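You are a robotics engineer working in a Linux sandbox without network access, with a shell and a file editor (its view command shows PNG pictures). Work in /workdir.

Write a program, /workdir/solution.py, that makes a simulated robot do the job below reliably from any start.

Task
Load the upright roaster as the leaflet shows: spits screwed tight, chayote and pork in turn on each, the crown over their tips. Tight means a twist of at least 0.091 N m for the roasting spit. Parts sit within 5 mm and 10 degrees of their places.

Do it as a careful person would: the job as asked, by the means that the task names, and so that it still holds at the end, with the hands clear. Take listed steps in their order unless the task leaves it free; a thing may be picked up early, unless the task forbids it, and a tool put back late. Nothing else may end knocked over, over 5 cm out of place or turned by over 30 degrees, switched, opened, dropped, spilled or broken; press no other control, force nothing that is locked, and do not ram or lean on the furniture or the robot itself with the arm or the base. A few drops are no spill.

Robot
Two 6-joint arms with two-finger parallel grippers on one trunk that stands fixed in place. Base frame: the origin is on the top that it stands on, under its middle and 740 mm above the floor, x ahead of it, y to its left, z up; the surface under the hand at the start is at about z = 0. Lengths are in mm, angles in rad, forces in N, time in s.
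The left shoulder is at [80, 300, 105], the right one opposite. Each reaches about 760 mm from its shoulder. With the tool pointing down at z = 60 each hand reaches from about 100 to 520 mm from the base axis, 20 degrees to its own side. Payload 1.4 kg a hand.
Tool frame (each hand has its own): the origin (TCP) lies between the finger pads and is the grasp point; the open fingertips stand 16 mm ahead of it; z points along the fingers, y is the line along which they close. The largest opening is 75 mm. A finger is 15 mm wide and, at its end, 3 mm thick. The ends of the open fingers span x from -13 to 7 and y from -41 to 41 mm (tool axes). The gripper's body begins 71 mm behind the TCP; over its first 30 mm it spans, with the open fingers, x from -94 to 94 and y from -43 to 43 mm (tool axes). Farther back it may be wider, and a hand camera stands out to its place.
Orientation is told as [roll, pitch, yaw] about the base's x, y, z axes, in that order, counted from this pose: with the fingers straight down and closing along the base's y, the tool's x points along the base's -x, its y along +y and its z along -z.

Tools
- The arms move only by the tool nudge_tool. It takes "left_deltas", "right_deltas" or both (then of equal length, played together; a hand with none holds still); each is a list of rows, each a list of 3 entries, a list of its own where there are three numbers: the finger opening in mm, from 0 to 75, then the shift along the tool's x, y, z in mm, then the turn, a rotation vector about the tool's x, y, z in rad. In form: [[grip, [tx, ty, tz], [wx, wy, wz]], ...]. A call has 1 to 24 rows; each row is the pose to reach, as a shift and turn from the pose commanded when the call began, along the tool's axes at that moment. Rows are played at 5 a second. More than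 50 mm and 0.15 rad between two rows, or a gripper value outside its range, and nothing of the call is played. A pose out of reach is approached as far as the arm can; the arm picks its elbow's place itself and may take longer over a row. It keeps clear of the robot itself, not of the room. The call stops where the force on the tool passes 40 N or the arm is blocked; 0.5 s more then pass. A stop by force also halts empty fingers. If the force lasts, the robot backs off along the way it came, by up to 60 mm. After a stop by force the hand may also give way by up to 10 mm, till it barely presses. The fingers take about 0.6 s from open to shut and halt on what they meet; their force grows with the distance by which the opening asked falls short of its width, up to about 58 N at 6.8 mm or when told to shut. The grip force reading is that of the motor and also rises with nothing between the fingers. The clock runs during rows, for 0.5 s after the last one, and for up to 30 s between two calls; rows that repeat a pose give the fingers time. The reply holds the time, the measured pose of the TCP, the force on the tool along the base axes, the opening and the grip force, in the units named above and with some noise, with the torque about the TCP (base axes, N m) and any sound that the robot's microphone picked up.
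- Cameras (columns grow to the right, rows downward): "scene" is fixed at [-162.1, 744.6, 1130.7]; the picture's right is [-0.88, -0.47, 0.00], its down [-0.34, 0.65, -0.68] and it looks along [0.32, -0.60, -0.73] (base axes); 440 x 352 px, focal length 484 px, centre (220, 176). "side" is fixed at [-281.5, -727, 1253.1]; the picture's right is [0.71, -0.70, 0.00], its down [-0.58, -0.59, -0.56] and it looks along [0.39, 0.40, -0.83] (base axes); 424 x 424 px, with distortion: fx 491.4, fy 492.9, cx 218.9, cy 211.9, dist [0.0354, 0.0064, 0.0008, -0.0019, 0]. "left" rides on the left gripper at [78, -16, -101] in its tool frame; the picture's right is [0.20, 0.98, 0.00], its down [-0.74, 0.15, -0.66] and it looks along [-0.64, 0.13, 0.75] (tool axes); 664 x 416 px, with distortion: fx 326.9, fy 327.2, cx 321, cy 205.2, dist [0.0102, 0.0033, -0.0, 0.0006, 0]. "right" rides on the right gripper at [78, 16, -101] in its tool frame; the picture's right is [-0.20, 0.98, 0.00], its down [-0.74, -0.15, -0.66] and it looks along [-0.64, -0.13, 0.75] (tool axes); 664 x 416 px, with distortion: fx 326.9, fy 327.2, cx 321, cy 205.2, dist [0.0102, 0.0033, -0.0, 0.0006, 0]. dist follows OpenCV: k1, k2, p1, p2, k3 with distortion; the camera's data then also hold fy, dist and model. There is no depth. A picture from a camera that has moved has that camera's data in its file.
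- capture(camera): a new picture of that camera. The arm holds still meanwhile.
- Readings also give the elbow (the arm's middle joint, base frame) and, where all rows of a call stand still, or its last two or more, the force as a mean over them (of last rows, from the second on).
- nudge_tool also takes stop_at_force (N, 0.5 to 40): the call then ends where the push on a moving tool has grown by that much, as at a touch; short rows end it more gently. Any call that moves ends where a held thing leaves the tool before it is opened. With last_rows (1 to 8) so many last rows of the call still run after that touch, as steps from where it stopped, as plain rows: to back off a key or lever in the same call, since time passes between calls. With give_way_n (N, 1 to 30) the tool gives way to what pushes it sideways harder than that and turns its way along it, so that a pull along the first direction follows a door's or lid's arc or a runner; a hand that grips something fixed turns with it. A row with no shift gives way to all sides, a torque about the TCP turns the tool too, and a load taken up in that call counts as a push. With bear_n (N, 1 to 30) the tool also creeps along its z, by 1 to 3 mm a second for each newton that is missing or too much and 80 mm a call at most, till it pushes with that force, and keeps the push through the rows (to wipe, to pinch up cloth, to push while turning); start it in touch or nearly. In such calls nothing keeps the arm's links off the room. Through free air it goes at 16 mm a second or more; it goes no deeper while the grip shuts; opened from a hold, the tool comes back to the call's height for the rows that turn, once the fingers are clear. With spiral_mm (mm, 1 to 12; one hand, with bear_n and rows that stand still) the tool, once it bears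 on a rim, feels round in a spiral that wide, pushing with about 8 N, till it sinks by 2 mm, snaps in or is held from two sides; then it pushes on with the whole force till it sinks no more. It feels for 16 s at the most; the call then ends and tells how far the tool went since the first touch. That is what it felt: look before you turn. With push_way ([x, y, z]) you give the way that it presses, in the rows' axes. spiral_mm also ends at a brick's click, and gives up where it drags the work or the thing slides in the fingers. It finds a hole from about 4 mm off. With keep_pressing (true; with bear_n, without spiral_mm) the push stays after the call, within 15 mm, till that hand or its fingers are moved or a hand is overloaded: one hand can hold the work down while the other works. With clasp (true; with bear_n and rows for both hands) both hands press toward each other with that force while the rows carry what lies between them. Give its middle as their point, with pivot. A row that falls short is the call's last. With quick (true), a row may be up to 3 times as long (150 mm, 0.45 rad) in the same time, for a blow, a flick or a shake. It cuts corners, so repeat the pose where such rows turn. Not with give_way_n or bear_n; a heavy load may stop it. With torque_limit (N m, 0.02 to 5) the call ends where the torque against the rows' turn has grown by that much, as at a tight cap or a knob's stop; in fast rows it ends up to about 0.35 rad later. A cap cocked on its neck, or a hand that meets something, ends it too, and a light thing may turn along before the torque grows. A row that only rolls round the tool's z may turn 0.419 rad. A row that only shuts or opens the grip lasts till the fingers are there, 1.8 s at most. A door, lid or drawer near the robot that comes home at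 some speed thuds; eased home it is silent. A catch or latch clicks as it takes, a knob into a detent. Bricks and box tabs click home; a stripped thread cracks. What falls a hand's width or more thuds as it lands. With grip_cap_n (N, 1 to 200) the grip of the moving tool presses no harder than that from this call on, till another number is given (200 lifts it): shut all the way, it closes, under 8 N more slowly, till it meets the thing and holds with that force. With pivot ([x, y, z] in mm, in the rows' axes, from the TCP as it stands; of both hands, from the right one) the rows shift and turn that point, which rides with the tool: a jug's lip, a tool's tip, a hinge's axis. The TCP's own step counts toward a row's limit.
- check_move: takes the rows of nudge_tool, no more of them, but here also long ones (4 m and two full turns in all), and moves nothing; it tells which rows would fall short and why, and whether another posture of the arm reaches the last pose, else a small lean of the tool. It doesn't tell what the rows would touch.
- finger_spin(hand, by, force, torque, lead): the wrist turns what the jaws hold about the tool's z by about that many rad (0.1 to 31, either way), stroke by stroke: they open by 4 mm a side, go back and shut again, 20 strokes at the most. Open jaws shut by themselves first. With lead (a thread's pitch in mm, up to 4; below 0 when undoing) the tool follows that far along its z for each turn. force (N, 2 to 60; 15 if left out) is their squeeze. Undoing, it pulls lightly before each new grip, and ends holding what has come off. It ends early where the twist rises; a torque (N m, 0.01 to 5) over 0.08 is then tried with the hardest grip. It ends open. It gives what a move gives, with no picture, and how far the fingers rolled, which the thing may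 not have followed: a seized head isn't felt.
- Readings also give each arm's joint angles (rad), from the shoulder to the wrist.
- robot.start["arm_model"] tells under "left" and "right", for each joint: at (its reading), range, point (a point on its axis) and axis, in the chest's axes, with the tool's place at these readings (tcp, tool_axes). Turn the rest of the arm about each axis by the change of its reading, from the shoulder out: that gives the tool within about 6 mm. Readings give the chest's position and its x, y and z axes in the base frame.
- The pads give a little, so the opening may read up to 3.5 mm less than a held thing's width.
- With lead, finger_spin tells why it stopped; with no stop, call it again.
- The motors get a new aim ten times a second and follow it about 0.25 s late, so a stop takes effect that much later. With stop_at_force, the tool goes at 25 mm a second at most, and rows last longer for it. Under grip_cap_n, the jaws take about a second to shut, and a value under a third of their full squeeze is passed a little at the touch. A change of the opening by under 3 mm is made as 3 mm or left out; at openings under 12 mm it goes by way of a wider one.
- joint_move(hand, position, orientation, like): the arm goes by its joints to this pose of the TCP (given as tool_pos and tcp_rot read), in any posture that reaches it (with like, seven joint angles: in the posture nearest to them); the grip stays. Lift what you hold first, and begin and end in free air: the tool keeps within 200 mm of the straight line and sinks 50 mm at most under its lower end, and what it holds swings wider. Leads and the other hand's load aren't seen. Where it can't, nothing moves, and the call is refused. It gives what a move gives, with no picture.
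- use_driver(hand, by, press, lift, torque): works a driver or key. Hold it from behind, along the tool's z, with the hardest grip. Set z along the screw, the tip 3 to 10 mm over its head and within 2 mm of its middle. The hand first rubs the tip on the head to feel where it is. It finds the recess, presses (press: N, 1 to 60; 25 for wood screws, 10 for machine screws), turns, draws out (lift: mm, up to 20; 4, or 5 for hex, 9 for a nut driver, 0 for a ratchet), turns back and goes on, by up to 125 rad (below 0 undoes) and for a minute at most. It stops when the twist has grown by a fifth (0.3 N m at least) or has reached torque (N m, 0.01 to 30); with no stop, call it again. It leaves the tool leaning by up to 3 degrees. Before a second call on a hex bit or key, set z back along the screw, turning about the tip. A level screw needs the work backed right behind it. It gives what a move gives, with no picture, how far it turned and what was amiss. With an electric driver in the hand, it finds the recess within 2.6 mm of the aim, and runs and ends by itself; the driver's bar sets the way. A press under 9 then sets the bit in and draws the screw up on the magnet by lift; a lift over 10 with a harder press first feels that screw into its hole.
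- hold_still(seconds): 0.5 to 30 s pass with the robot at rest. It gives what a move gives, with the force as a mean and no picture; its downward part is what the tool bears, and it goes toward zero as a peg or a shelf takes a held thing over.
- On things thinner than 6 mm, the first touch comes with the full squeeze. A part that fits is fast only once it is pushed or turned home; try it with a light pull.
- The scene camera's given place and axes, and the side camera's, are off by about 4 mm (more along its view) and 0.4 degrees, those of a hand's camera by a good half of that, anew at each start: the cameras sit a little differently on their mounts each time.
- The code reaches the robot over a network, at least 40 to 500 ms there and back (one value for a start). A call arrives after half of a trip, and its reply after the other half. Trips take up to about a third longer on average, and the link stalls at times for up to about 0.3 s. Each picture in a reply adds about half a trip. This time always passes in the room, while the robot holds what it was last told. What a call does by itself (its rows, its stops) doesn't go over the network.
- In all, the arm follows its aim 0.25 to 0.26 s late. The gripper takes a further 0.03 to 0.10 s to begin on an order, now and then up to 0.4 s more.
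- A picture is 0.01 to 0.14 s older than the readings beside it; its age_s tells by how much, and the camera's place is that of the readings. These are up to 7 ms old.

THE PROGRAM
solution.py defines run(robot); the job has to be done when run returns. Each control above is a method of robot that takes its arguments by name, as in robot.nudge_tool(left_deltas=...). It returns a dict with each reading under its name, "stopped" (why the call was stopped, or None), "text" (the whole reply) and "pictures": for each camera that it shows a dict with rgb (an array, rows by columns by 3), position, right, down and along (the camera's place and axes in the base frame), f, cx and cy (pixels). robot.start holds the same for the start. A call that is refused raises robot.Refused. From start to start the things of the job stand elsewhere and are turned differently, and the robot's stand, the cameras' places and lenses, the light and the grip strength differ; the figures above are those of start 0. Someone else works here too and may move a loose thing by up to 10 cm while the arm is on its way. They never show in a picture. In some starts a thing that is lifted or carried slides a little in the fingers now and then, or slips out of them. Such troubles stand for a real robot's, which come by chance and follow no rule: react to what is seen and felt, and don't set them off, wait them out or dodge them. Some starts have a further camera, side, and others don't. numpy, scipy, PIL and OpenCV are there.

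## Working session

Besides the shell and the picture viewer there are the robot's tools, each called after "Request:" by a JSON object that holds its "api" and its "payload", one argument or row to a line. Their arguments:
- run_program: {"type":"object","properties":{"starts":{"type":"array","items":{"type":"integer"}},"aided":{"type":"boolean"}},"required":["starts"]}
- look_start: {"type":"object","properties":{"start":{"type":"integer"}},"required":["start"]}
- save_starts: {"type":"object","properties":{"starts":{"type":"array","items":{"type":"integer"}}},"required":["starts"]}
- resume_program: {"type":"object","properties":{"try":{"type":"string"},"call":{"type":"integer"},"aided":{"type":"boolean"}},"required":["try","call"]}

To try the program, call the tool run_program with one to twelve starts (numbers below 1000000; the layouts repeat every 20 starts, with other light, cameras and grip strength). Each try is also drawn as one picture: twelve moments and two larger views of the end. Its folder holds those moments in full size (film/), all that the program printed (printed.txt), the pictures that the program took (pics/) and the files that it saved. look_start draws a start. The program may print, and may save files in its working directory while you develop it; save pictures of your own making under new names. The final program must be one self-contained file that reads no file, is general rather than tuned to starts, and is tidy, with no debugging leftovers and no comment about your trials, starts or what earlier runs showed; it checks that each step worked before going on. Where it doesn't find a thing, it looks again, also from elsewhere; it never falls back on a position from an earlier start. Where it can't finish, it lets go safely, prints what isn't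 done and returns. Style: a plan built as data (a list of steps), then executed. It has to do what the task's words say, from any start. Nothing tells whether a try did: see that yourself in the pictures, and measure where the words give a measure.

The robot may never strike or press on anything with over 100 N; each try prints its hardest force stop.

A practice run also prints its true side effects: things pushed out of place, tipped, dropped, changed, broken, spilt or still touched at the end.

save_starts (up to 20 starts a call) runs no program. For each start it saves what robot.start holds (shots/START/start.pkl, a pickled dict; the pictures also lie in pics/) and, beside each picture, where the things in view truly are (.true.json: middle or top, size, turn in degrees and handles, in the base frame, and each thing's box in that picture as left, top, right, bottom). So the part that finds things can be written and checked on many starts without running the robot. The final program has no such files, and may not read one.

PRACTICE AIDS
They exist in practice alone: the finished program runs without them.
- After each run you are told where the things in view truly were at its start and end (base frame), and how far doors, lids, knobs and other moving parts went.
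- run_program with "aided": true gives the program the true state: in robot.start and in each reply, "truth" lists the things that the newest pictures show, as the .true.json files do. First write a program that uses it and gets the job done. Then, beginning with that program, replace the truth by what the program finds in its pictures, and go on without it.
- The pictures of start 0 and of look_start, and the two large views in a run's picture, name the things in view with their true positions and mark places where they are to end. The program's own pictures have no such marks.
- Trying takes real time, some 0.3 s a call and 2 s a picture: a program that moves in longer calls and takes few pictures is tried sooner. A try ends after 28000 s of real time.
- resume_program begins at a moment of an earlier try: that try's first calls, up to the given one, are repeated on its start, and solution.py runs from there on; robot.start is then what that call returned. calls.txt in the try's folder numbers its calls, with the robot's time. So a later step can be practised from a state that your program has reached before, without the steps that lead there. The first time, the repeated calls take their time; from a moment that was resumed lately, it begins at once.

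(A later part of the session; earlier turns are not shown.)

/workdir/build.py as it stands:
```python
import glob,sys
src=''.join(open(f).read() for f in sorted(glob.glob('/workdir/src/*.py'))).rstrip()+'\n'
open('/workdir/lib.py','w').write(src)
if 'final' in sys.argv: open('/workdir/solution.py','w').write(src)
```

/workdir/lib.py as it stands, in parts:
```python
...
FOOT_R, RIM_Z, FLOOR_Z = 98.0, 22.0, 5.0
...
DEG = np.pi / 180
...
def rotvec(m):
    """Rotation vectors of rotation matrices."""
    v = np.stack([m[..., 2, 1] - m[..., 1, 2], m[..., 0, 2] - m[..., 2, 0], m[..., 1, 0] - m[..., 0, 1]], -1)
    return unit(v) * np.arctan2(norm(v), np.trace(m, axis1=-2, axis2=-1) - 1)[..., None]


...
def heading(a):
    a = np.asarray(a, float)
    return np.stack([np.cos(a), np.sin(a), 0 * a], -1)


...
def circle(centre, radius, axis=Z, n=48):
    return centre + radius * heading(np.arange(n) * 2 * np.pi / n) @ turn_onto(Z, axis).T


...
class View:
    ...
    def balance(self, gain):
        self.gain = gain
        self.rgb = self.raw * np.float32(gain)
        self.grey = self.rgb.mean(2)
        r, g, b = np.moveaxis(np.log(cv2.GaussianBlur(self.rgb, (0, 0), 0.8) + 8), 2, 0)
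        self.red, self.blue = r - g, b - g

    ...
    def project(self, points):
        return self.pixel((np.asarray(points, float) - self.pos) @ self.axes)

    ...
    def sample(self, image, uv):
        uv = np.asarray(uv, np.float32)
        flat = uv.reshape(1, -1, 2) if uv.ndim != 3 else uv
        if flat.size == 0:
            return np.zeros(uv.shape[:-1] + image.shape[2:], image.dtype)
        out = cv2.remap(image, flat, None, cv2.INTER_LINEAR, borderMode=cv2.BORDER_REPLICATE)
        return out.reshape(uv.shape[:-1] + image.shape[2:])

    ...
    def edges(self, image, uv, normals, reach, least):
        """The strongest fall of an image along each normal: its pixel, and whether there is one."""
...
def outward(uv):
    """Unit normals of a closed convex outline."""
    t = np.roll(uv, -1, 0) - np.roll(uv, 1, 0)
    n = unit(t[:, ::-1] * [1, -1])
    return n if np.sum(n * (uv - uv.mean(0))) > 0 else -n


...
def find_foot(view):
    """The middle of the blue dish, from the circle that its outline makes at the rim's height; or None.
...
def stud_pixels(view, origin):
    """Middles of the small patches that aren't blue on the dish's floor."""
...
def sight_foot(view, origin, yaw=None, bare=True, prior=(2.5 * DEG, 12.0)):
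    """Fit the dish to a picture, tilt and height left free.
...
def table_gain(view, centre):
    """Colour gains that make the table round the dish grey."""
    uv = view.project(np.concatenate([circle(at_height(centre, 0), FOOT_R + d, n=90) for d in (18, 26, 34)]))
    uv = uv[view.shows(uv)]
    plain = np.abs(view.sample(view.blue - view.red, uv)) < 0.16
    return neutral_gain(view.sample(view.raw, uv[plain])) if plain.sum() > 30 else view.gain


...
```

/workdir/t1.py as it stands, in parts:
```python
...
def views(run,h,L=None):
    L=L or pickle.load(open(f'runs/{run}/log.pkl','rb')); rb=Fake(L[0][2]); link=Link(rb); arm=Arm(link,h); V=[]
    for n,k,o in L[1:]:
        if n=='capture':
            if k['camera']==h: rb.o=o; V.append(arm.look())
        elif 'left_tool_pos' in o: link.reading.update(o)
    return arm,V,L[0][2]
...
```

```bash
cd /workdir && cat src/c_arm.py src/d_foot.py
```

```text
# ---------------------------------------------------------------- the arms
class Chain:
    """An arm's kinematics; all methods take whole batches of postures."""

    def __init__(self, model, chest, chest_axes):
        self.at, self.range = np.array(model["at"])[JOINTS], np.array(model["range"])[JOINTS]
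        self.points = np.array(model["point"])[JOINTS] @ chest_axes + chest
        self.axes = unit(np.array(model["axis"])[JOINTS] @ chest_axes)
        self.tcp = np.array(model["tcp"]) @ chest_axes + chest
        self.tool = orthonormal((np.array(model["tool_axes"]) @ chest_axes).T)
        self.base = self.points[0]

    def links(self, q):
        """TCP, tool axes, and each joint's axis and point."""
        q = np.asarray(q, float)
        turns = rot(self.axes * (q - self.at)[..., None])
        m, t = np.broadcast_to(np.eye(3), q.shape[:-1] + (3, 3)), np.zeros(q.shape[:-1] + (3,))
        axes, points = [], []
        for i in range(6):
            axes.append(m @ self.axes[i])
            points.append(m @ self.points[i] + t)
            m = m @ turns[..., i, :, :]
            t = points[-1] - m @ self.points[i]
        return m @ self.tcp + t, m @ self.tool, np.stack(axes, -2), np.stack(points, -2)

    def pose(self, q):
        return self.links(q)[:2]

    def guess(self, p, axes):
        wrist = p + axes @ (self.tool.T @ (self.points[5] - self.tcp))
        swing = bearing(wrist - self.base)
        q = np.tile([0.0, 0.3, 1.5, 1.0, np.pi / 2, 0.0], swing.shape + (1,))
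        q[..., 0] = self.at[0] + self.axes[0, 2] * (swing - bearing(self.points[5] - self.base))
        closing = np.einsum("...ij,...i->...j", rot(swing[..., None] * Z), axes[..., 1])
        q[..., 5] = self.axes[5, 2] * wrap(bearing(closing) - np.pi / 2)
        return q

    def solve(self, p, axes, q=None):
        """Postures for tool poses, and how far each stays from its joints' ends (below 0: out of reach)."""
        shape = np.broadcast_shapes(np.shape(p)[:-1], np.shape(axes)[:-2])
        p, axes = np.broadcast_to(p, shape + (3,)), np.broadcast_to(axes, shape + (3, 3))
        q = self.guess(p, axes) if q is None else np.broadcast_to(q, shape + (6,))
        for _ in range(25):
            tcp, now, a, o = self.links(q)
            error = np.concatenate([p - tcp, 200 * rotvec(axes @ np.swapaxes(now, -1, -2))], -1)
            if np.all(norm(error) < 0.01):
                break
            jt = np.concatenate([np.cross(a, tcp[..., None, :] - o), 200 * a], -1)
            step = np.linalg.solve(jt @ np.swapaxes(jt, -1, -2) + 20 * np.eye(6), jt @ error[..., None])[..., 0]
            q = q + step / np.maximum(1, np.abs(step).max(-1, keepdims=True) / 0.5)
        return q, np.where(norm(error) < 0.3, self.room(q), -1.0)

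    def room(self, q):
        slack = np.minimum(q - self.range[:, 0], self.range[:, 1] - q)
        slack[..., 2] -= 0.2
        return slack.min(-1)


class Arm:
    """One arm. Its postures and poses are the true ones: the readings plus the calibrated joint offsets."""

    LAG = np.array([0.08, 0.15, 0.15, 0.4, 0.45, 0.45]) * DEG
    SHAKE = np.outer([0, 0, -0.8, -0.8, 0.6, 0.6, -0.3, 0], [0.3, 0.3, 0.3, 1, 1, 1]) * DEG

    def __init__(self, link, name):
        self.link, self.name = link, name
        self.side = 1 if name == "left" else -1
        start = link.reading
        self.chain = Chain(start["arm_model"][name], np.array(start["chest position"]), np.array(start["chest axes"]))
        first = View(start["pictures"][name])
        self.mount = self.chain.tool.T @ (first.pos - self.chain.tcp), self.chain.tool.T @ first.axes
        self.lens = first
        self.offset, self.mount_shift, self.mount_turn, self.gain = np.zeros(6), np.zeros(3), np.zeros(3), None
        self.aim, self.opening = self.read_q(), self.gap

    def read(self, key):
        return np.array(self.link.reading[f"{self.name}_{key}"], float)

    def read_q(self):
        roll, pitch, yaw = self.read("tcp_rot")
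        axes = rot(yaw * Z) @ rot(pitch * Y) @ rot(roll * X) @ DOWN
        return self.chain.solve(self.read("tool_pos"), axes, self.read("joint angles")[JOINTS])[0]

    q = property(lambda self: self.read_q() + self.offset)
    gap = property(lambda self: float(self.read("finger_gap")))
    force = property(lambda self: self.read("wrist_force"))

    def pose(self):
        return self.chain.pose(self.q)

    def solve(self, p, axes, near=None):
        q, room = self.chain.solve(p, axes, near)
        return q, np.where(room > -1, self.chain.room(q - self.offset), -1.0)

    def posture(self, p, axes):
        q, room = self.solve(p, axes, self.q)
        if np.min(room) < 0.004:
            raise Trouble(f"the {self.name} hand doesn't reach there")
        return q

    def camera(self, p, axes):
        """The hand camera's place and axes for a tool pose."""
        return p + axes @ (self.mount[0] + self.mount_shift), axes @ self.mount[1] @ rot(self.mount_turn)

    def place(self, view):
        """Put a picture of this hand where the calibration says that it was taken."""
        view.tool = self.chain.pose(view.read_q + self.offset)
        view.pos, view.axes = self.camera(*view.tool)

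    def look(self):
        view = View(self.link.picture(self.name), self.gain)
        axes = view.axes @ self.mount[1].T
        view.read_q = self.chain.solve(view.pos - axes @ self.mount[0], axes, self.read_q())[0]
        view.gap = self.gap
        self.place(view)
        view.free = self.finger_mask(view, view.gap)
        return view

    def finger_mask(self, view, gap):
        """1 where the camera sees past its own gripper."""
        free = np.ones(view.grey.shape, np.uint8)
        pos, axes = self.camera(np.zeros(3), np.eye(3))
        parts = [np.array([[8, -62, -66], [8, 62, -66], [-60, 62, -66], [-60, -62, -66], [8, -62, -110], [8, 62, -110]], float)]
        for side in (-1, 1):
            for part in FINGER:
                parts.append((np.array(part, float) + [0, gap / 2, 0]) * [1, side, 1])
        for part in parts:
            cv2.fillConvexPoly(free, cv2.convexHull(np.int32(np.round(view.pixel((part - pos) @ axes)))), 0)
        return cv2.erode(free, np.ones((7, 7), np.uint8))

    def rows(self, postures):
        p0, axes0 = self.chain.pose(self.aim)
        p, axes = self.chain.pose(postures)
        return [[float(self.opening), a.tolist(), b.tolist()] for a, b in zip((p - p0) @ axes0, rotvec(axes0.T @ axes))]

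    def play(self, postures, **options):
        """Send true postures as rows. Gives what ended the move early: None, "touch", "lost" or "blocked"."""
        lo, hi = self.chain.range.T
        postures = np.clip(np.array(postures) - self.offset, lo + 0.003, hi - 0.003)
        for first in range(0, len(postures), 24):
            part = postures[first:first + 24]
            reply = self.link.call("nudge_tool", **{self.name + "_deltas": self.rows(part)}, **options)
            why = str(reply["stopped"] or "")
            if why or "out of reach" in reply["text"]:
                self.aim = self.read_q()
                return "lost" if "left the tool" in why else "touch" if "as was asked" in why else "blocked"
            self.aim = part[-1]
        return None

    def spaced(self, postures, step):
        """Fill in postures so that no row is too long."""
        out = [self.aim + self.offset]
        for q in postures:
            (p0, p1), (a0, a1) = self.chain.pose(np.array([out[-1], q]))
            swing = np.abs(q - out[-1])
            n = max(norm(p1 - p0) / step, norm(rotvec(a0.T @ a1)) / 0.11, swing.max() / 0.11, 1)
            while True:
                line = np.linspace(out[-1], q, int(np.ceil(n)) + 1)
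                p, axes = self.chain.pose(line)
                if norm(np.diff(p, axis=0)).max() < 48 and norm(rotvec(np.swapaxes(axes[:-1], 1, 2) @ axes[1:])).max() < 0.145:
                    break
                n += 1
            out.extend(line[1:])
        return out[1:]

    def follow(self, postures, step=35.0, **options):
        return self.play(self.spaced(postures, step), **options)

    def settle(self, q, within=0.8):
        """Come to rest on a posture: a dying shake takes the joints' friction out."""
        goal, goal_axes = self.chain.pose(q)
        for _ in range(3):
            ended = self.follow(q + self.SHAKE)
            if ended:
                return ended
            p, axes = self.pose()
            if norm(p - goal) < within and norm(rotvec(axes.T @ goal_axes)) < 0.5 * DEG:
                break
            self.aim = self.read_q()
        return None

    def line(self, p, axes=None, step=8.0, rest=1, **options):
        """Move the TCP straight, each joint's aim leading by what its friction holds back."""
        q0 = self.q
        p0, axes0 = self.chain.pose(q0)
        turn = np.zeros(3) if axes is None else rotvec(axes0.T @ axes)
        n = int(np.ceil(max(norm(p - p0) / step, norm(turn) / 0.08, 1)))
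        t = np.arange(1, n + 1)[:, None] / n
        path = self.posture(p0 + t * (p - p0), axes0 @ rot(t * turn))
        path = path + self.LAG * np.tanh(np.diff(path, axis=0, prepend=q0[None]) / (0.03 * DEG))
        return self.follow(list(path) + [path[-1]] * rest, step=45.0, **options)

    def grip(self, opening, newtons=200):
        """Open or shut the fingers where they stand; gives the gap."""
        self.opening = opening
        rows = [self.aim + self.offset] * (2 if opening > self.gap else 6)
        self.play(rows, grip_cap_n=newtons)
        return self.gap


FINGER = ([[7, 0, 17], [7, 3.5, 17], [-4, 0, 17], [-4, 3.5, 17], [8, 0, -16], [8, 7, -16], [-18, 0, -16], [-18, 7, -16]],
          [[8, 0, -16], [8, 7, -16], [-18, 0, -16], [-18, 7, -16], [9, 2, -72], [9, 26, -72], [9, 25, -54], [-50, 2, -72], [-50, 25, -60]])


class Link:
    """The robot, with its newest readings."""

    def __init__(self, robot):
        self.robot, self.reading = robot, dict(robot.start)

    def call(self, control, **arguments):
        try:
            reply = getattr(self.robot, control)(**arguments)
        except self.robot.Refused as refusal:
            raise Trouble(f"{control} was refused: {refusal}") from None
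        self.reading.update({k: v for k, v in reply.items() if k != "pictures"})
        return reply

    def picture(self, camera):
        return self.call("capture", camera=camera)["pictures"][camera]


# ---------------------------------------------------------------- the foot
BLUE = 0.22


class Foot:
    def __init__(self, centre, yaw=None):
        self.centre, self.yaw = at_height(centre, 0), yaw

    def studs(self, z=0.0):
        return self.centre + STUD_CIRCLE * heading(self.yaw + np.arange(3) * 120 * DEG) + z * Z


def find_foot(view):
    """The middle of the blue dish, from the circle that its outline makes at the rim's height; or None.

    A circle that comes out too wide or too narrow tells how far off the camera's height is.
    """
    best, most = None, 0.3
    chance = np.random.default_rng(0)
    for patch in blobs(opened(view.blue - view.red > BLUE), 150)[:4]:
        uv = outline(patch)
        points = view.on_plane(uv[view.shows(uv, 3)], RIM_Z)[:, :2]
        if len(points) < 30:
            continue
        terms = np.column_stack([2 * points, np.ones(len(points))])
        for _ in range(80):
            near = chance.choice(len(points), 3, replace=False)
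            for _ in range(2):
                *centre, rest = np.linalg.lstsq(terms[near], norm(points[near]) ** 2, rcond=None)[0]
                radius = np.sqrt(max(rest + norm(centre) ** 2, 0))
                near = np.abs(norm(points - centre) - radius) < 2.5 + 1 / view.scale(at_height(centre, 0))
            if not (0.8 < radius / FOOT_R < 1.25 and 120 < centre[0] < 560 and abs(centre[1]) < 600):
                continue
            arc = len(np.unique(np.floor(bearing(points[near] - centre) / (5 * DEG)))) / 72
            inside = view.project(circle(at_height(centre, RIM_Z), 0.75 * radius))
            if arc > most and view.sample(np.float32(patch), inside[view.shows(inside)]).sum() > 12:
                best, most = view.pos + (at_height(centre, RIM_Z) - view.pos) * FOOT_R / radius - RIM_Z * Z, arc
    return best


def stud_pixels(view, origin):
    """Middles of the small patches that aren't blue on the dish's floor."""
    middle = origin + (FLOOR_Z + STUD_H / 2) * Z
    floor = np.zeros(view.grey.shape, np.uint8)
    cv2.fillConvexPoly(floor, np.int32(view.project(circle(middle, STUD_CIRCLE + 20))), 1)
    floor = (floor > 0) & (view.free > 0)
    if floor.sum() < 200:
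        return np.zeros((0, 2))
    blueness = view.blue - view.red
    dull = floor & (blueness < 0.55 * np.percentile(blueness[floor], 20))
    inner = cv2.erode(np.uint8(floor), np.ones((3, 3)), borderValue=0) > 0
    whole = view.scale(middle) ** 2 * 6 * STUD_H
    found = np.reshape([centroid(p) for p in blobs(dull, 0.15 * whole) if p.sum() < 2.5 * whole and inner[p].all()], (-1, 2))
    return found[np.abs(apart(view.on_plane(found, middle[2]), middle) - STUD_CIRCLE) < 8]


def sight_foot(view, origin, yaw=None, bare=True, prior=(2.5 * DEG, 12.0)):
    """Fit the dish to a picture, tilt and height left free.

    Gives (origin, axes, information) of the dish in the picture's frame, or None.
    """
    ring = heading(np.arange(120) * 3 * DEG)
    sigma = np.array([prior[0], prior[0], 10.0, 30.0, 30.0, prior[1]]) / 0.7
    x, studs, model = np.zeros(6), np.zeros((0, 2)), np.zeros((0, 3))

    def pixels(points, x):
        return view.project(origin + x[3:] + points @ rot(x[:3]).T)

    rim = FOOT_R * ring + RIM_Z * Z
    blueness, excess = view.blue - view.red, view.rgb[..., 2] - view.rgb[..., 0]
    for reach in (8 * view.scale(origin) + 3, 6.0, 3.5, 2.5):
        uv = pixels(rim, x)
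        normals = outward(uv)
        found, good = view.edges(excess, uv, normals, reach, 3)
        good &= (view.sample(blueness, found - 2.5 * normals) > BLUE) & (view.sample(blueness, found + 4 * normals) < BLUE)
        if good.sum() < 25:
            return None
        if bare and reach < 3:
            studs = stud_pixels(view, origin + x[3:])
            angles = bearing(view.on_plane(studs, origin[2] + x[5] + FLOOR_Z + STUD_H / 2) - origin - x[3:])
            if len(studs):
                seen = np.angle(np.exp(3j * angles).sum()) / 3
                yaw = seen if yaw is None else yaw + wrap(seen - yaw, 120 * DEG)
                keep = np.abs(wrap(angles - yaw, 120 * DEG)) < 8 * DEG
                studs, angles = studs[keep], angles[keep]
                model = STUD_CIRCLE * heading(angles - wrap(angles - yaw, 120 * DEG)) + (FLOOR_Z + STUD_H / 2) * Z

        def residuals(x):
            across = np.sum((pixels(rim[good], x) - found[good]) * normals[good], 1)
            return np.concatenate([across, (pixels(model, x) - studs).ravel()])

        x, r, information = robust_fit(residuals, x, [1e-4] * 3 + [0.02] * 3, sigma, soft=max(0.6, reach / 5))
    if np.sum(np.abs(r[:good.sum()]) < 1) < max(22, 0.6 * good.sum()):
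        return None
    return dict(origin=origin + x[3:], axes=rot(x[:3]) @ rot((yaw or 0) * Z), information=information, studs=len(studs),
                rim=int(good.sum()), spread=float(np.median(np.abs(r))))


def table_gain(view, centre):
    """Colour gains that make the table round the dish grey."""
    uv = view.project(np.concatenate([circle(at_height(centre, 0), FOOT_R + d, n=90) for d in (18, 26, 34)]))
    uv = uv[view.shows(uv)]
    plain = np.abs(view.sample(view.blue - view.red, uv)) < 0.16
    return neutral_gain(view.sample(view.raw, uv[plain])) if plain.sum() > 30 else view.gain


def fingertip_pixels(arm, views):
    """Where the two open fingertips show, from the brightest that each pixel was in several pictures."""
    bright = np.max([v.grey / np.median(v.grey[v.free > 0]) for v in views], 0).astype(np.float32)
    pos, axes = arm.camera(np.zeros(3), np.eye(3))
    tips, found = np.array([[6.3, side * (views[0].gap / 2 + 1.7), TIP_Z] for side in (-1, 1)]), []
    for u, v in np.int32(views[0].pixel((tips - pos) @ axes)):
        window = cv2.resize(bright[v - 25:v + 35, u - 30:u + 30], None, fx=4, fy=4, interpolation=cv2.INTER_CUBIC)
        dark = window < 0.5 * (np.percentile(window[:60], 30) + np.percentile(window[160:], 8))
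        patches = [p for p in blobs(opened(dark, 5), 800) if p[-1].any()]
        if not patches:
            return tips[:0], np.zeros((0, 2))
        rows, columns = np.nonzero(patches[0])
        top = rows <= rows.min() + 8
        found.append([(columns[top].mean() + 0.5) / 4 - 0.5 + u - 30, rows.min() / 4 - 0.5 + v - 25])
    return tips, np.array(found)


def calibrate(arm, sightings, foot):
    """Find the joints' offsets and the camera's seat from several sightings of the dish, and the dish with them."""
    play = np.array([0.15, 0.1, 0.1, 0.15, 0.2, 0.6]) * DEG
    tips, tip_pixels = fingertip_pixels(arm, [view for view, _ in sightings])
    q = np.array([view.read_q for view, _ in sightings])
    local, whiten = [], []
    for view, s in sightings:
        local.append((view.axes.T @ (s["origin"] - view.pos), view.axes.T @ s["axes"]))
        _, _, axes, points = arm.chain.links(view.read_q + arm.offset)
        jac = np.concatenate([axes, np.cross(axes, s["origin"] - points)], 1).T * play
        spread = np.linalg.inv(s["information"] + np.diag([1, 1, 1e-3, 1e-4, 1e-4, 1e-4])) * 0.7 ** 2
        whiten.append(np.linalg.inv(np.linalg.cholesky(spread + jac @ jac.T + np.diag([1e-6] * 3 + [0.1] * 3))))
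    origins, frames = (np.array(a) for a in zip(*local))
    sigma = np.array([1.5 * DEG] * 5 + [2.5 * DEG] + [2.0] * 3 + [0.2 * DEG] * 3 + [15.0, 15.0, 1.0])
    mean = np.concatenate([np.zeros(12), foot.centre[:2], [bearing(sightings[0][1]["axes"][:, 0])]])

    def residuals(x):
        arm.offset, arm.mount_shift, arm.mount_turn = x[:6], x[6:9], x[9:12]
        pos, axes = arm.camera(*arm.chain.pose(q + x[:6]))
        turns = rotvec(axes @ frames @ rot(-x[14] * Z))
        errors = np.concatenate([turns, pos + np.einsum("nij,nj->ni", axes, origins) - at_height(x[12:14], 0)], 1)
        pos, axes = arm.camera(np.zeros(3), np.eye(3))
        seat = (arm.lens.pixel((tips - pos) @ axes) - tip_pixels).ravel() / 0.5
        return np.concatenate([np.einsum("nij,nj->ni", whiten, errors).ravel(), seat])

    x = mean
    for soft in (100.0, 3.0):
        x, r, _ = robust_fit(residuals, x, sigma / 500, sigma, mean, soft=soft)
    return Foot(x[12:14], x[14]), float(np.sqrt(np.mean(np.minimum(r ** 2, 25))))
```

```bash
cd /workdir && cat dev.py t1.py cal2.py; ls runs
```

```text
import numpy as np, cv2, pickle, os
from scipy.spatial.transform import Rotation as Rot
R0=np.diag([-1.,1,-1])
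def rpy2R(r): return Rot.from_euler('xyz',r).as_matrix()@R0
def R2rpy(R): return Rot.from_matrix(R@R0).as_euler('xyz')
def rv(v): return Rot.from_rotvec(v).as_matrix()
def lg(R): return Rot.from_matrix(R).as_rotvec()
class Bot:
    def __init__(s,robot):
        s.r=robot; s.last=robot.start; s.log=[('start',{},robot.start)]
        s.cmd={h:s.pose(h) for h in('left','right')}
        s.grip={h:75. for h in('left','right')}
    def pose(s,h): return np.array(s.last[h+'_tool_pos'],float),rpy2R(s.last[h+'_tcp_rot'])
    def call(s,name,**k):
        o=getattr(s.r,name)(**k); s.log.append((name,k,o))
        if 'left_tool_pos' in o: s.last=o
        return o
    def move(s,h,p,R=None,grip=None,step=40,astep=0.13,hold=0,**k):
        p0,Ra=s.cmd[h]; p=np.array(p,float)
        if R is None: R=Ra
        if grip is not None: s.grip[h]=grip
        n=max(1,int(np.ceil(max(np.linalg.norm(p-p0)/step,np.linalg.norm(lg(Ra.T@R))/astep))))
        w=lg(Ra.T@R)
        path=[(p0+(p-p0)*i/n,Ra@rv(w*i/n)) for i in range(1,n+1)]+[(p,R)]*hold
        while path:
            ch,path=path[:24],path[24:]
            pc,Rc=s.cmd[h]
            rows=[[s.grip[h],list(map(float,Rc.T@(a-pc))),list(map(float,lg(Rc.T@b)))] for a,b in ch]
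            o=s.call('nudge_tool',**{h+'_deltas':rows},**k)
            s.cmd[h]=ch[-1]
            if o['stopped']:
                print('STOP',o['stopped']); s.cmd[h]=s.pose(h); break
        return o
    def show(s,h,tag=''):
        p,R=s.pose(h); pc,Rc=s.cmd[h]; o=s.last
        print(tag,h,'t',o['time'],'p',p,'err',np.round(p-pc,1),'rerr',np.round(np.degrees(lg(R@Rc.T)),1),'F',o[h+'_wrist_force'],'T',o[h+'_ft_torque'],'gap',o[h+'_finger_gap'],o[h+'_finger_force'],'q',o[h+'_joint angles'])
    def cap(s,c): return s.call('capture',camera=c)
    def save(s,n='log.pkl'): pickle.dump(s.log,open(n,'wb'))

J=[0,1,3,4,5,6]
class Arm:
    def __init__(s,m,chest=(0,0,105.)):
        s.at=np.array(m['at'])[J]; s.rng=np.array(m['range'])[J]
        s.pt=np.array(m['point'])[J]+chest; ax=np.array(m['axis'])[J]; s.ax=ax/np.linalg.norm(ax,axis=1)[:,None]
        s.tcp=np.array(m['tcp'])+chest
        u,_,vt=np.linalg.svd(np.array(m['tool_axes']).T); s.R=u@vt
    def fk(s,q,jac=False):
        R=np.eye(3); t=np.zeros(3); A=[];P=[]
        for i in range(6):
            A.append(R@s.ax[i]);P.append(R@s.pt[i]+t)
            Ri=rv(s.ax[i]*(q[i]-s.at[i])); t=t+R@(s.pt[i]-Ri@s.pt[i]); R=R@Ri
        p=R@s.tcp+t; R=R@s.R
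        if not jac: return p,R
        A=np.array(A);P=np.array(P)
        return p,R,np.vstack([np.cross(A,p-P).T,A.T]),A,P
    def ik(s,p,R,q):
        q=np.array(q,float)
        for _ in range(60):
            a,B,Jm,_,_=s.fk(q,True)
            e=np.r_[p-a,200*lg(R@B.T)]; Jm=Jm.copy(); Jm[3:]*=200
            d=np.linalg.solve(Jm.T@Jm+4*np.eye(6),Jm.T@e)
            d*=min(1,.4/(np.abs(d).max()+1e-9))
            q=np.clip(q+d,s.rng[:,0],s.rng[:,1])
            if np.abs(d).max()<1e-6: break
        return q,np.linalg.norm(e)
class Cam:
    def __init__(s,p):
        s.rgb=p['rgb']; s.t=np.array(p['position'],float)
        u,_,vt=np.linalg.svd(np.array([p['right'],p['down'],p['along']]).T); s.R=u@vt
        s.K=np.array([[p['f'],0,p['cx']],[0,p.get('fy',p['f']),p['cy']],[0,0,1.]]); s.dist=np.array(p.get('dist',np.zeros(5)),float)
    def proj(s,P,R=None,t=None):
        R=s.R if R is None else R; t=s.t if t is None else t
        c=(np.asarray(P,float)-t)@R; x=c[...,0]/c[...,2]; y=c[...,1]/c[...,2]; r=x*x+y*y
        k1,k2,p1,p2,k3=s.dist; g=1+r*(k1+r*(k2+r*k3))
        return np.stack([s.K[0,0]*(x*g+2*p1*x*y+p2*(r+2*x*x))+s.K[0,2],s.K[1,1]*(y*g+p1*(r+2*y*y)+2*p2*x*y)+s.K[1,2]],-1)
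    def rayc(s,uv):
        n=cv2.undistortPoints(np.asarray(uv,float).reshape(-1,1,2),s.K,s.dist).reshape(-1,2)
        return np.c_[n,np.ones(len(n))]
    def hit(s,uv,z):
        d=s.rayc(uv)@s.R.T; return s.t+d*((z-s.t[2])/d[:,2])[:,None]
import pickle,sys,time
from lib import *
np.set_printoptions(precision=2,suppress=True,linewidth=170)
class Fake:
    Refused=KeyError
    def __init__(s,st): s.start=st
    def capture(s,camera): return s.o
def views(run,h,L=None):
    L=L or pickle.load(open(f'runs/{run}/log.pkl','rb')); rb=Fake(L[0][2]); link=Link(rb); arm=Arm(link,h); V=[]
    for n,k,o in L[1:]:
        if n=='capture':
            if k['camera']==h: rb.o=o; V.append(arm.look())
        elif 'left_tool_pos' in o: link.reading.update(o)
    return arm,V,L[0][2]
if __name__=='__main__':
  for run in ('003_start5','003_start4','003_start11'):
    for h in HANDS:
        arm,V,st=views(run,h); t=time.time()
        cs=[find_foot(v) for v in V]; print('time',(time.time()-t)/len(V))
        G=[table_gain(v,c) for v,c in zip(V,cs) if c is not None]; G=np.array([g for g in G if g is not None]); arm.gain=np.median(G,0)
        S=[];yaw=None
        for v,c in zip(V,cs):
            if c is None: continue
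            v.balance(arm.gain); s=sight_foot(v,c,yaw)
            if s and s['studs']>=2: S.append((v,s)); yaw=bearing(s['axes'][:,0])
        f0=[t for t in st['truth'] if t['name']=='roaster foot'][0]['centre']
        print(run,h,'found',sum(c is not None for c in cs),len(S),len(V),'gain',arm.gain,G.std(0),'spread',np.mean([s['spread'] for v,s in S]))
        o0=arm.offset.copy()
        for sub in (S,S[::2],S[1::2]):
            arm.offset=o0*0; arm.mount_shift=np.zeros(3); arm.mount_turn=np.zeros(3)
            f,rms=calibrate(arm,sub,Foot(f0)); print('  ',len(sub),arm.offset/DEG,arm.mount_shift,arm.mount_turn/DEG,f.centre[:2]-f0[:2],'%.1f %.2f'%(f.yaw/DEG,rms))
  v=V[3]; im=v.rgb.copy(); im[v.free==0]*=[1,2,1]; cv2.imwrite('v/a.png',im[...,::-1])
from dev import *
import sys
from scipy.optimize import least_squares
np.set_printoptions(precision=2,suppress=True,linewidth=170)
CAM={'left':np.array([78,-16,-101.]),'right':np.array([78,16,-101.])}
def resid(c,R,t,o,foot,yaw,G):
    rr,rz,sr,sz=G
    d=c.rayc(o['E'])@R.T; H=t+d*((rz-t[2])/d[:,2])[:,None]; v=H[:,:2]-foot[:2]; n=v/np.linalg.norm(v,axis=1)[:,None]
    P=np.c_[foot[:2]+n*rr,np.full(len(n),rz)]; T=np.c_[-n[:,1],n[:,0],0*n[:,0]]
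    a=c.proj(P,R,t); b=c.proj(P+T,R,t)-a; b/=np.linalg.norm(b,axis=1)[:,None]; e=o['E']-a
    r1=e[:,0]*b[:,1]-e[:,1]*b[:,0]
    an=yaw+np.radians([90,210,330]); S=c.proj(np.c_[foot[0]+sr*np.cos(an),foot[1]+sr*np.sin(an),np.full(3,sz)],R,t)
    r2=np.concatenate([(S[i]-o['U'][j]) for i,j in o['M']]+[[]])
    return np.r_[r1,r2*1.5]
def pnp(o,foot,yaw,G):
    c=Cam(o['pic']); an=yaw+np.radians([90,210,330]); sr=G[2]
    def match(R,t,th):
        S=c.proj(np.c_[foot[0]+sr*np.cos(an),foot[1]+sr*np.sin(an),np.full(3,G[3])],R,t)
        D=np.linalg.norm(S[:,None]-o['U'][None],axis=2); o['M']=[(i,D[i].argmin()) for i in range(3) if D[i].min()<th]
    o['M']=[]
    f=lambda x,w:np.r_[resid(c,rv(x[:3])@c.R,c.t+x[3:],o,foot,yaw,G),w*x[:3]/.05,w*x[3:]/10]
    x=least_squares(f,np.zeros(6),args=(3,),loss='soft_l1',x_scale=[.01]*3+[2]*3).x
    match(rv(x[:3])@c.R,c.t+x[3:],22)
    r=least_squares(f,x,args=(.1,),loss='cauchy',f_scale=1.5,x_scale=[.01]*3+[2]*3);x=r.x
    match(rv(x[:3])@c.R,c.t+x[3:],8)
    r=least_squares(f,x,args=(.1,),loss='cauchy',f_scale=.5,x_scale=[.01]*3+[2]*3);x=r.x
    o['x']=x; o['rms']=np.median(abs(r.fun)); return c
if __name__=='__main__':
  for run in sys.argv[1:]:
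    st,foot,yaw,out=pickle.load(open(f'v/f_{run}.pkl','rb'))
    for o in out:
        c=pnp(o,foot,yaw,(98,22,52,11)); h=o['h']; x=o['x']
        p,R=np.array(o['r'][h+'_tool_pos']),rpy2R(o['r'][h+'_tcp_rot'])
        pt=c.t+x[3:]+rv(x[:3])@(p-c.t)
        q=np.array(o['r'][h+'_joint angles'])[J]
        if run==sys.argv[1]: print(h[0],len(o['M']),'%.2f'%o['rms'],'rot',np.degrees(x[:3]),'tcp',pt-p,'q',q,'q-cmd',np.degrees(q-o['cmd']))
    pickle.dump((st,foot,yaw,out),open(f'v/f_{run}.pkl','wb'))
002_start0
003_start11
003_start4
003_start5
004_start0
005_start0
006_start0
```

```bash
cd /workdir
python3 build.py && cat > t3.py <<'E'
from t1 import *
run,h=sys.argv[1:3]
arm,V,st=views(run,h)
cs=[find_foot(v) for v in V]
arm.gain=np.median([table_gain(v,c) for v,c in zip(V,cs) if c is not None],0)
ims=[]
for i,(v,c) in enumerate(zip(V,cs)):
    v.balance(arm.gain); s=sight_foot(v,c)
    print(i,c,None if not s else (s['origin'],rotvec(s['axes'])/DEG,s['studs'],s['rim'],'%.2f'%s['spread']))
    im=np.ascontiguousarray(np.clip(v.rgb,0,255)[...,::-1].astype(np.uint8))
    if s:
        P=s['origin']+(FOOT_R*heading(np.arange(60)*6*DEG)+RIM_Z*Z)@s['axes'].T
        for u in v.project(P): cv2.circle(im,tuple(np.int32(np.round(u))),1,(0,0,255),-1)
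        for u in stud_pixels(v,s['origin']): cv2.circle(im,tuple(np.int32(np.round(u))),9,(0,255,0),1)
    cv2.putText(im,str(i),(5,25),0,.8,(0,255,255),2)
    ims.append(im)
cv2.imwrite('v/a.png',np.vstack([np.hstack(ims[i:i+3]) for i in range(0,12,3)]))
E
python3 t3.py 003_start5 right
```

```text
0 [348.82 -47.7  -10.7 ] None
1 [349.68 -52.3   -8.72] None
2 [349.85 -52.84 -11.71] None
3 [346.83 -50.4   -9.72] (array([346.64, -49.72,  -6.92]), array([-0.14,  1.63, -0.31]), 2, 48, '0.09')
4 [342.15 -49.45  -6.41] (array([343.89, -48.88,  -4.79]), array([-0.94,  2.01, -6.16]), 1, 57, '0.07')
5 [346.14 -50.46  -9.19] None
6 [341.59 -39.85 -12.75] (array([336.61, -55.44,   1.55]), array([-0.46,  2.36,  8.02]), 2, 103, '0.06')
7 [341.61 -43.12 -10.  ] None
8 [346.88 -47.24 -12.89] None
9 [346.82 -46.98 -10.9 ] None
10 [344.5  -48.65 -11.65] (array([339.09, -55.19,   1.44]), array([-1.36,  1.51, -3.78]), 3, 48, '0.06')
11 [345.93 -48.46 -11.83] (array([340.23, -54.93,   0.24]), array([-1.2 ,  1.61,  0.81]), 3, 41, '0.07')
12 [350.12 -70.57 -30.18] None
13 [350.14 -53.28  -9.41] (array([349.53, -54.38,  -6.04]), array([ -1.22,   0.93, -40.06]), 3, 26, '0.06')
14 [343.96 -53.17  -4.49] (array([346.  , -52.96,  -3.63]), array([-0.2 ,  1.83, -0.24]), 2, 46, '0.09')
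15 [343.49 -53.3   -3.64] None
16 [355.44 -51.2  -13.06] (array([338.36, -61.76,   3.33]), array([ -1.58,   0.3 , -40.85]), 3, 81, '0.09')
17 [342.78 -55.63 -11.05] None
18 [348.   -50.22  -8.62] None
19 [347.04 -50.    -8.38] None
20 [348.77 -61.99 -13.61] None
21 [348.97 -50.84  -8.12] None
22 [345.63 -54.38  -5.64] (array([344.66, -54.13,  -3.33]), array([-1.13,  1.72, -1.76]), 2, 48, '0.06')
23 [345.15 -53.15  -7.57] None
24 [344.99 -51.43 -11.41] None
25 [349.18 -55.47 -12.68] None
26 [352.15 -59.98  -9.59] (array([349.82, -57.26,  -5.4 ]), array([-1.22,  0.93,  2.29]), 2, 40, '0.05')
27 [352.75 -60.9  -10.78] None
28 [343.32 -57.04 -12.59] None
```

View /workdir/v/a.png

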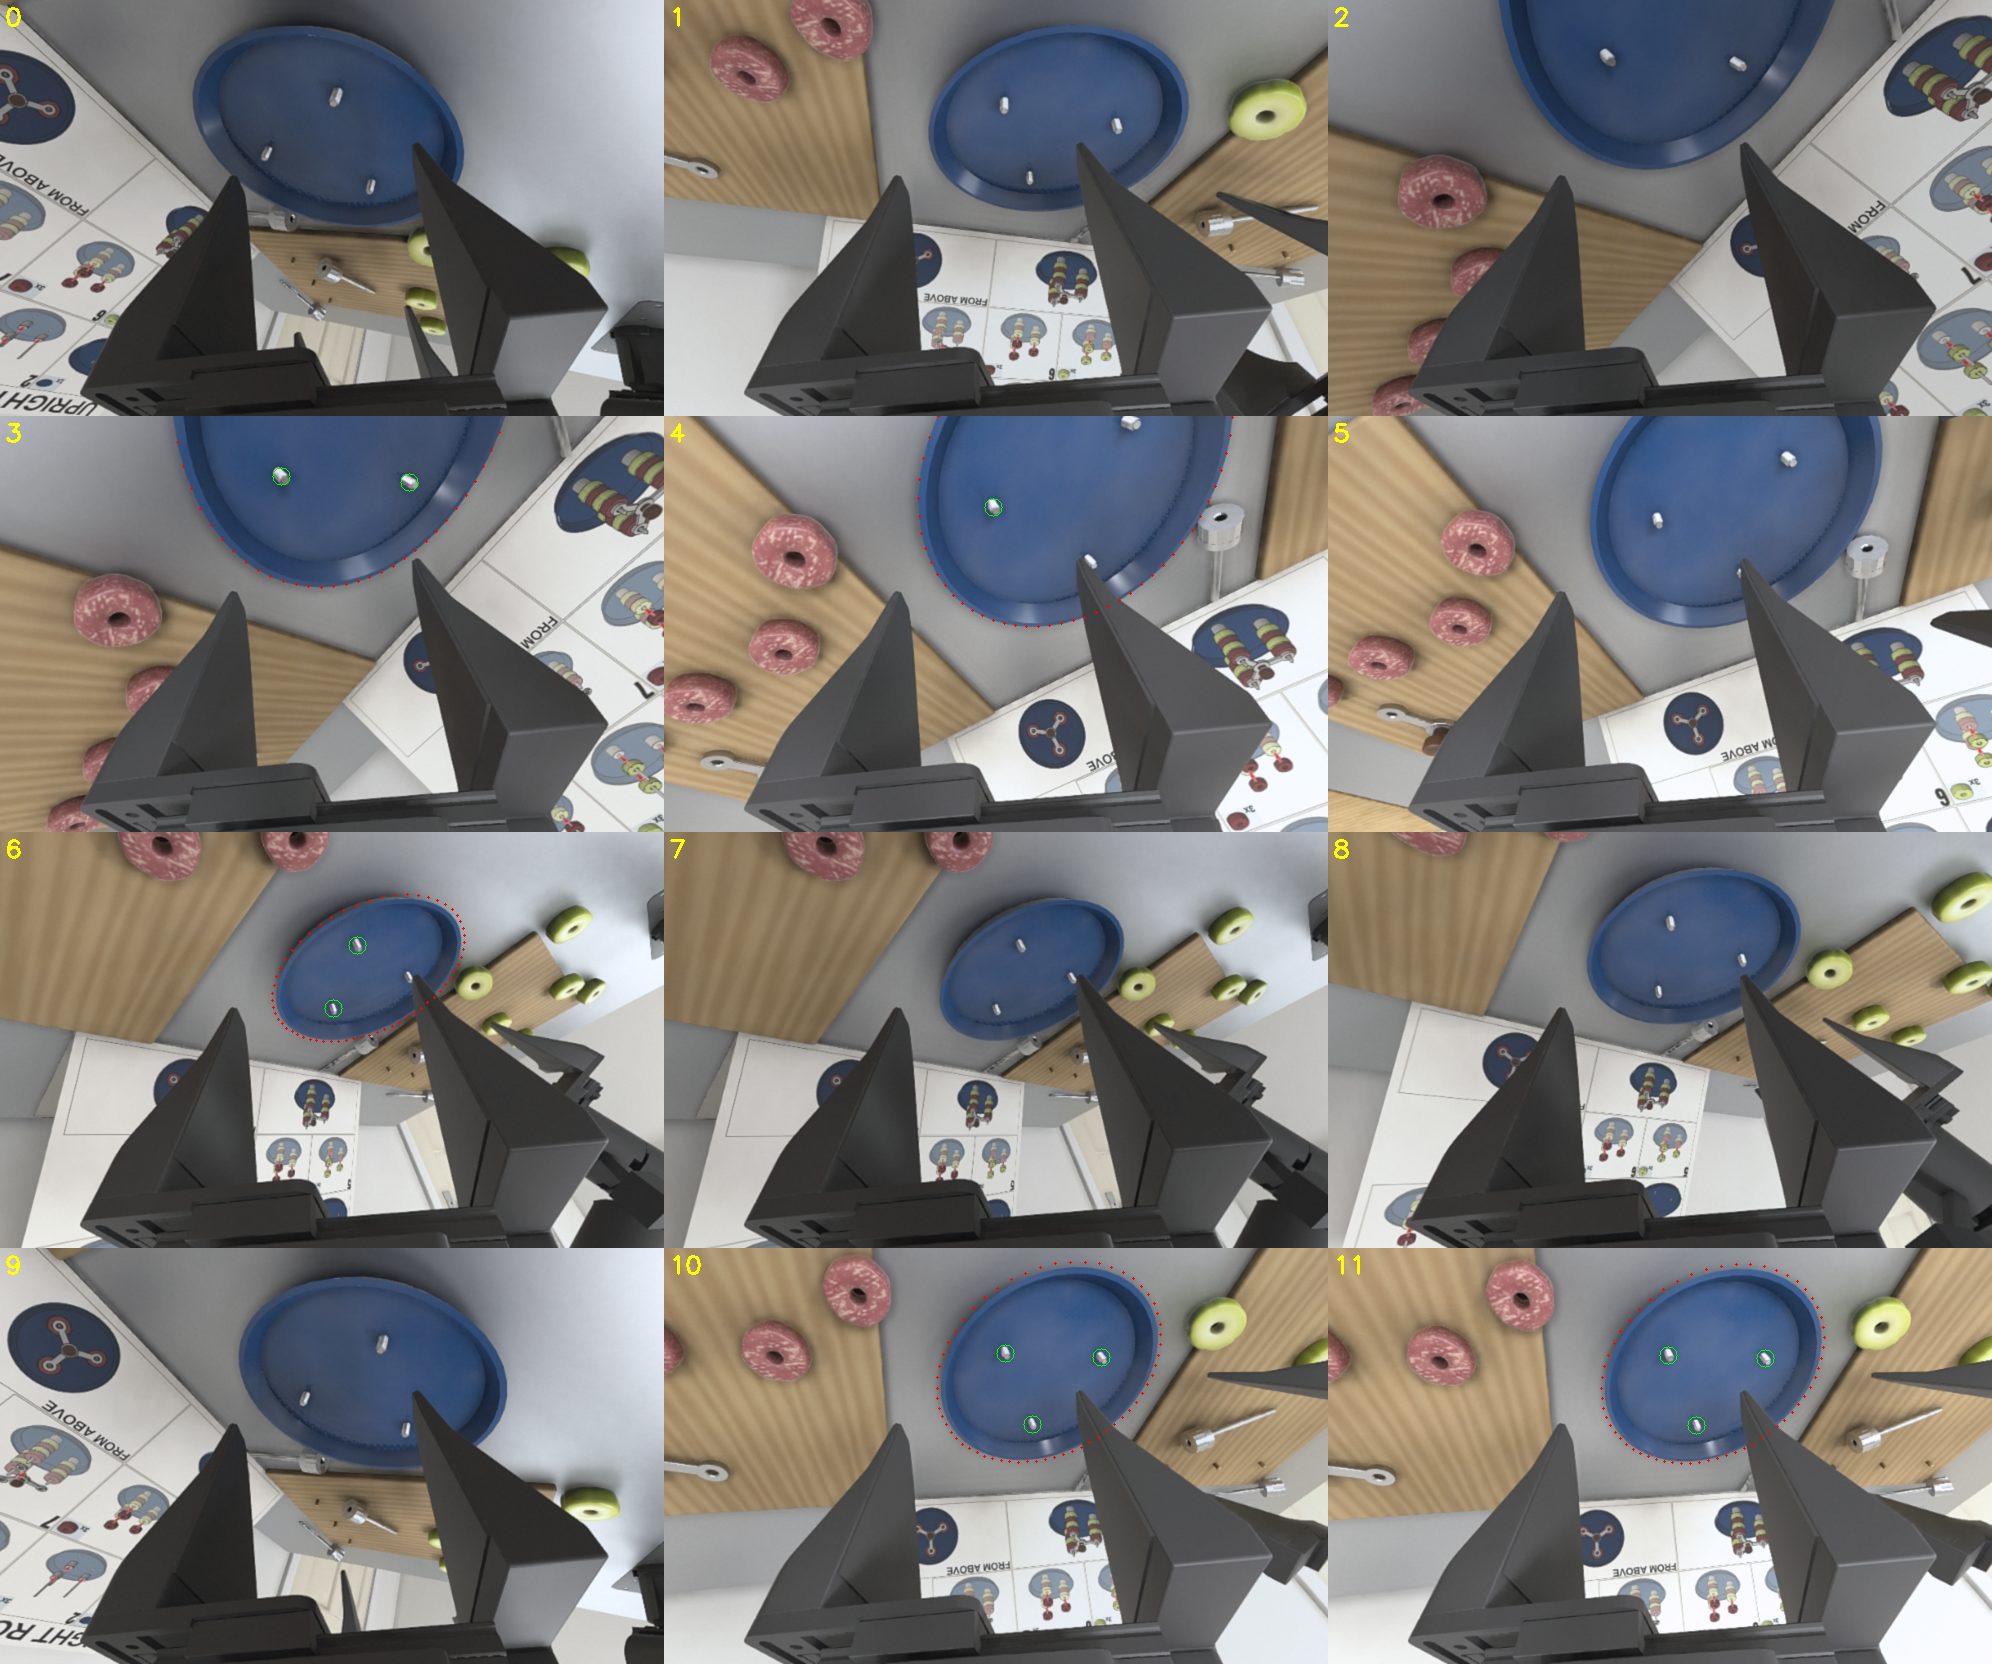

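```bash
cd /workdir && cat > t4.py <<'E'
from t1 import *
arm,V,st=views('003_start5','right')
v=V[6]; c=find_foot(v); s=sight_foot(v,c)
P=s['origin']+(FOOT_R*heading(np.arange(60)*6*DEG)+RIM_Z*Z)@s['axes'].T
uv=v.project(P); n=outward(uv)
ex=v.rgb[...,2]-v.rgb[...,0]
for i in (0,15,30,45):
    line=uv[i]+n[i]*np.arange(-10,6)[:,None]
    print(uv[i],n[i]); print(v.sample(ex,line)); print(v.sample(v.grey,line)); print(v.sample(v.blue-v.red,line))
f,g=v.edges(ex,uv,n,2.5,3); print(np.sum((f-uv)*n,1),g)
E
python3 t4.py
```

```text
[317.43 208.08] [-0.14  0.99]
[39.92 40.38 41.26 40.92 40.88 40.57 38.29 32.61 22.54 11.76  4.03  0.87  0.72  0.81  0.06  0.88]
[ 86.12  86.47  87.19  87.44  88.74  90.35  89.99  89.92  98.25 125.63 129.29 128.16 127.1  127.13 128.63 128.32]
[0.42 0.43 0.43 0.43 0.42 0.4  0.38 0.31 0.2  0.1  0.04 0.01 0.01 0.   0.   0.  ]
[428.62 170.39] [0.66 0.76]
[-2.48 -1.79 -2.28 -2.69 -2.69 -2.7  -2.7  -2.58 -2.1  -2.06 -2.1  -2.81 -2.76 -2.91 -2.84 -2.69]
[49.07 48.82 48.04 47.83 47.31 46.78 46.26 46.19 45.95 46.19 46.69 46.82 46.7  46.89 47.86 48.73]
[-0.04 -0.04 -0.04 -0.05 -0.05 -0.05 -0.04 -0.04 -0.04 -0.04 -0.04 -0.05 -0.05 -0.05 -0.05 -0.05]
[444.2   71.49] [ 0.52 -0.85]
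[57.74 65.54 69.55 70.33 64.89 49.55 30.76 16.18 10.51  9.24  9.05  8.59  8.8   8.93  9.2   9.83]
[ 62.19  80.46  86.54  86.97  85.94  97.22 134.88 153.35 154.58 155.24 156.79 158.42 159.85 160.96 162.29 164.02]
[0.82 0.78 0.76 0.73 0.64 0.44 0.23 0.12 0.07 0.06 0.05 0.05 0.05 0.05 0.05 0.06]
[284.46 127.08] [-0.84 -0.54]
[47.16 49.01 51.31 52.75 51.39 44.3  31.1  16.67  7.78  4.96  3.99  3.28  2.58  3.17  3.63  3.37]
[81.95 83.16 90.34 93.82 94.79 93.01 85.91 70.46 64.97 67.44 72.07 76.57 80.99 85.52 88.78 91.71]
[0.53 0.53 0.53 0.51 0.49 0.42 0.33 0.22 0.12 0.07 0.05 0.04 0.04 0.03 0.03 0.03]
[-1.94 -1.5  -1.81 -1.73 -1.67 -1.95 -1.79 -2.   -2.   -2.   -2.   -2.   -1.97 -2.   -2.    0.45 -2.15 -2.   -2.   -2.43 -2.44 -2.5  -2.5  -3.   -3.   -3.   -3.   -3.
 -3.   -3.   -3.   -3.   -3.   -3.   -3.   -3.   -3.   -3.   -3.   -3.   -3.   -3.   -3.   -3.   -3.   -3.   -3.   -3.   -3.   -3.   -3.   -2.5  -2.5  -2.5  -2.5  -2.
 -2.   -2.   -1.93 -1.85] [False False False  True  True False False False False False False False False False False False False False False False False False False False False False False False
 False False False False False False False False False False False False False False False False False False False False False False False False False False False False
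 False False False False]
```

```bash
cd /workdir && cat > t4.py <<'E'
from t1 import *
import lib
arm,V,st=views('003_start5','right')
rf=lib.robust_fit
def dbg(res,x,*a,**k):
    o=rf(res,x,*a,**k); print('r0',np.median(np.abs(res(x))),len(o[1]),'x',o[0][:3]/DEG,o[0][3:],'r',np.median(np.abs(o[1]))); return o
lib.robust_fit=dbg
for i in (6,0,1):
    v=V[i]; c=find_foot(v); s=sight_foot(v,c); print(c,s and s['origin'])
E
python3 t4.py; diff <(cat src/*.py) lib.py
```

```text
r0 1.805304706199676 105 x [-0.63  2.33  2.49] [-0.66 -5.41  5.6 ] r 0.541934784314722
r0 0.6046699061989852 103 x [-0.36  2.4  11.81] [1.58 0.55 0.62] r 3.804135356964615
r0 1.5417391229420851 34 x [-0.04  0.34 22.58] [-0.62  0.86  0.11] r 2.029616913818619
r0 0.5642017945647168 42 x [0.15 2.28 7.26] [ -4.93 -15.02  14.03] r 0.07309978375286713
[341.59 -39.85 -12.75] [336.66 -54.87   1.28]
r0 1.6948451652867065 99 x [ -1.2    1.32 -13.39] [-3.08 -3.65  5.88] r 2.815448591581478
r0 0.7328428328037333 92 x [ -1.34   1.03 -13.4 ] [ 0.6   2.29 -0.12] r 4.3323467105002855
[348.82 -47.7  -10.7 ] None
r0 1.379200423813423 108 x [-1.32  1.38  2.26] [-2.53 -1.33  3.95] r 0.09214605682517812
r0 0.11316573992371093 108 x [-1.34  1.19 -7.79] [0.35 0.83 0.35] r 4.206245437331273
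r0 1.1465579420327996 39 x [ -1.14   1.2  -11.89] [0.59 0.69 0.1 ] r 1.5221626524684626
[349.68 -52.3   -8.72] None
602,603d601
< 
< 
```

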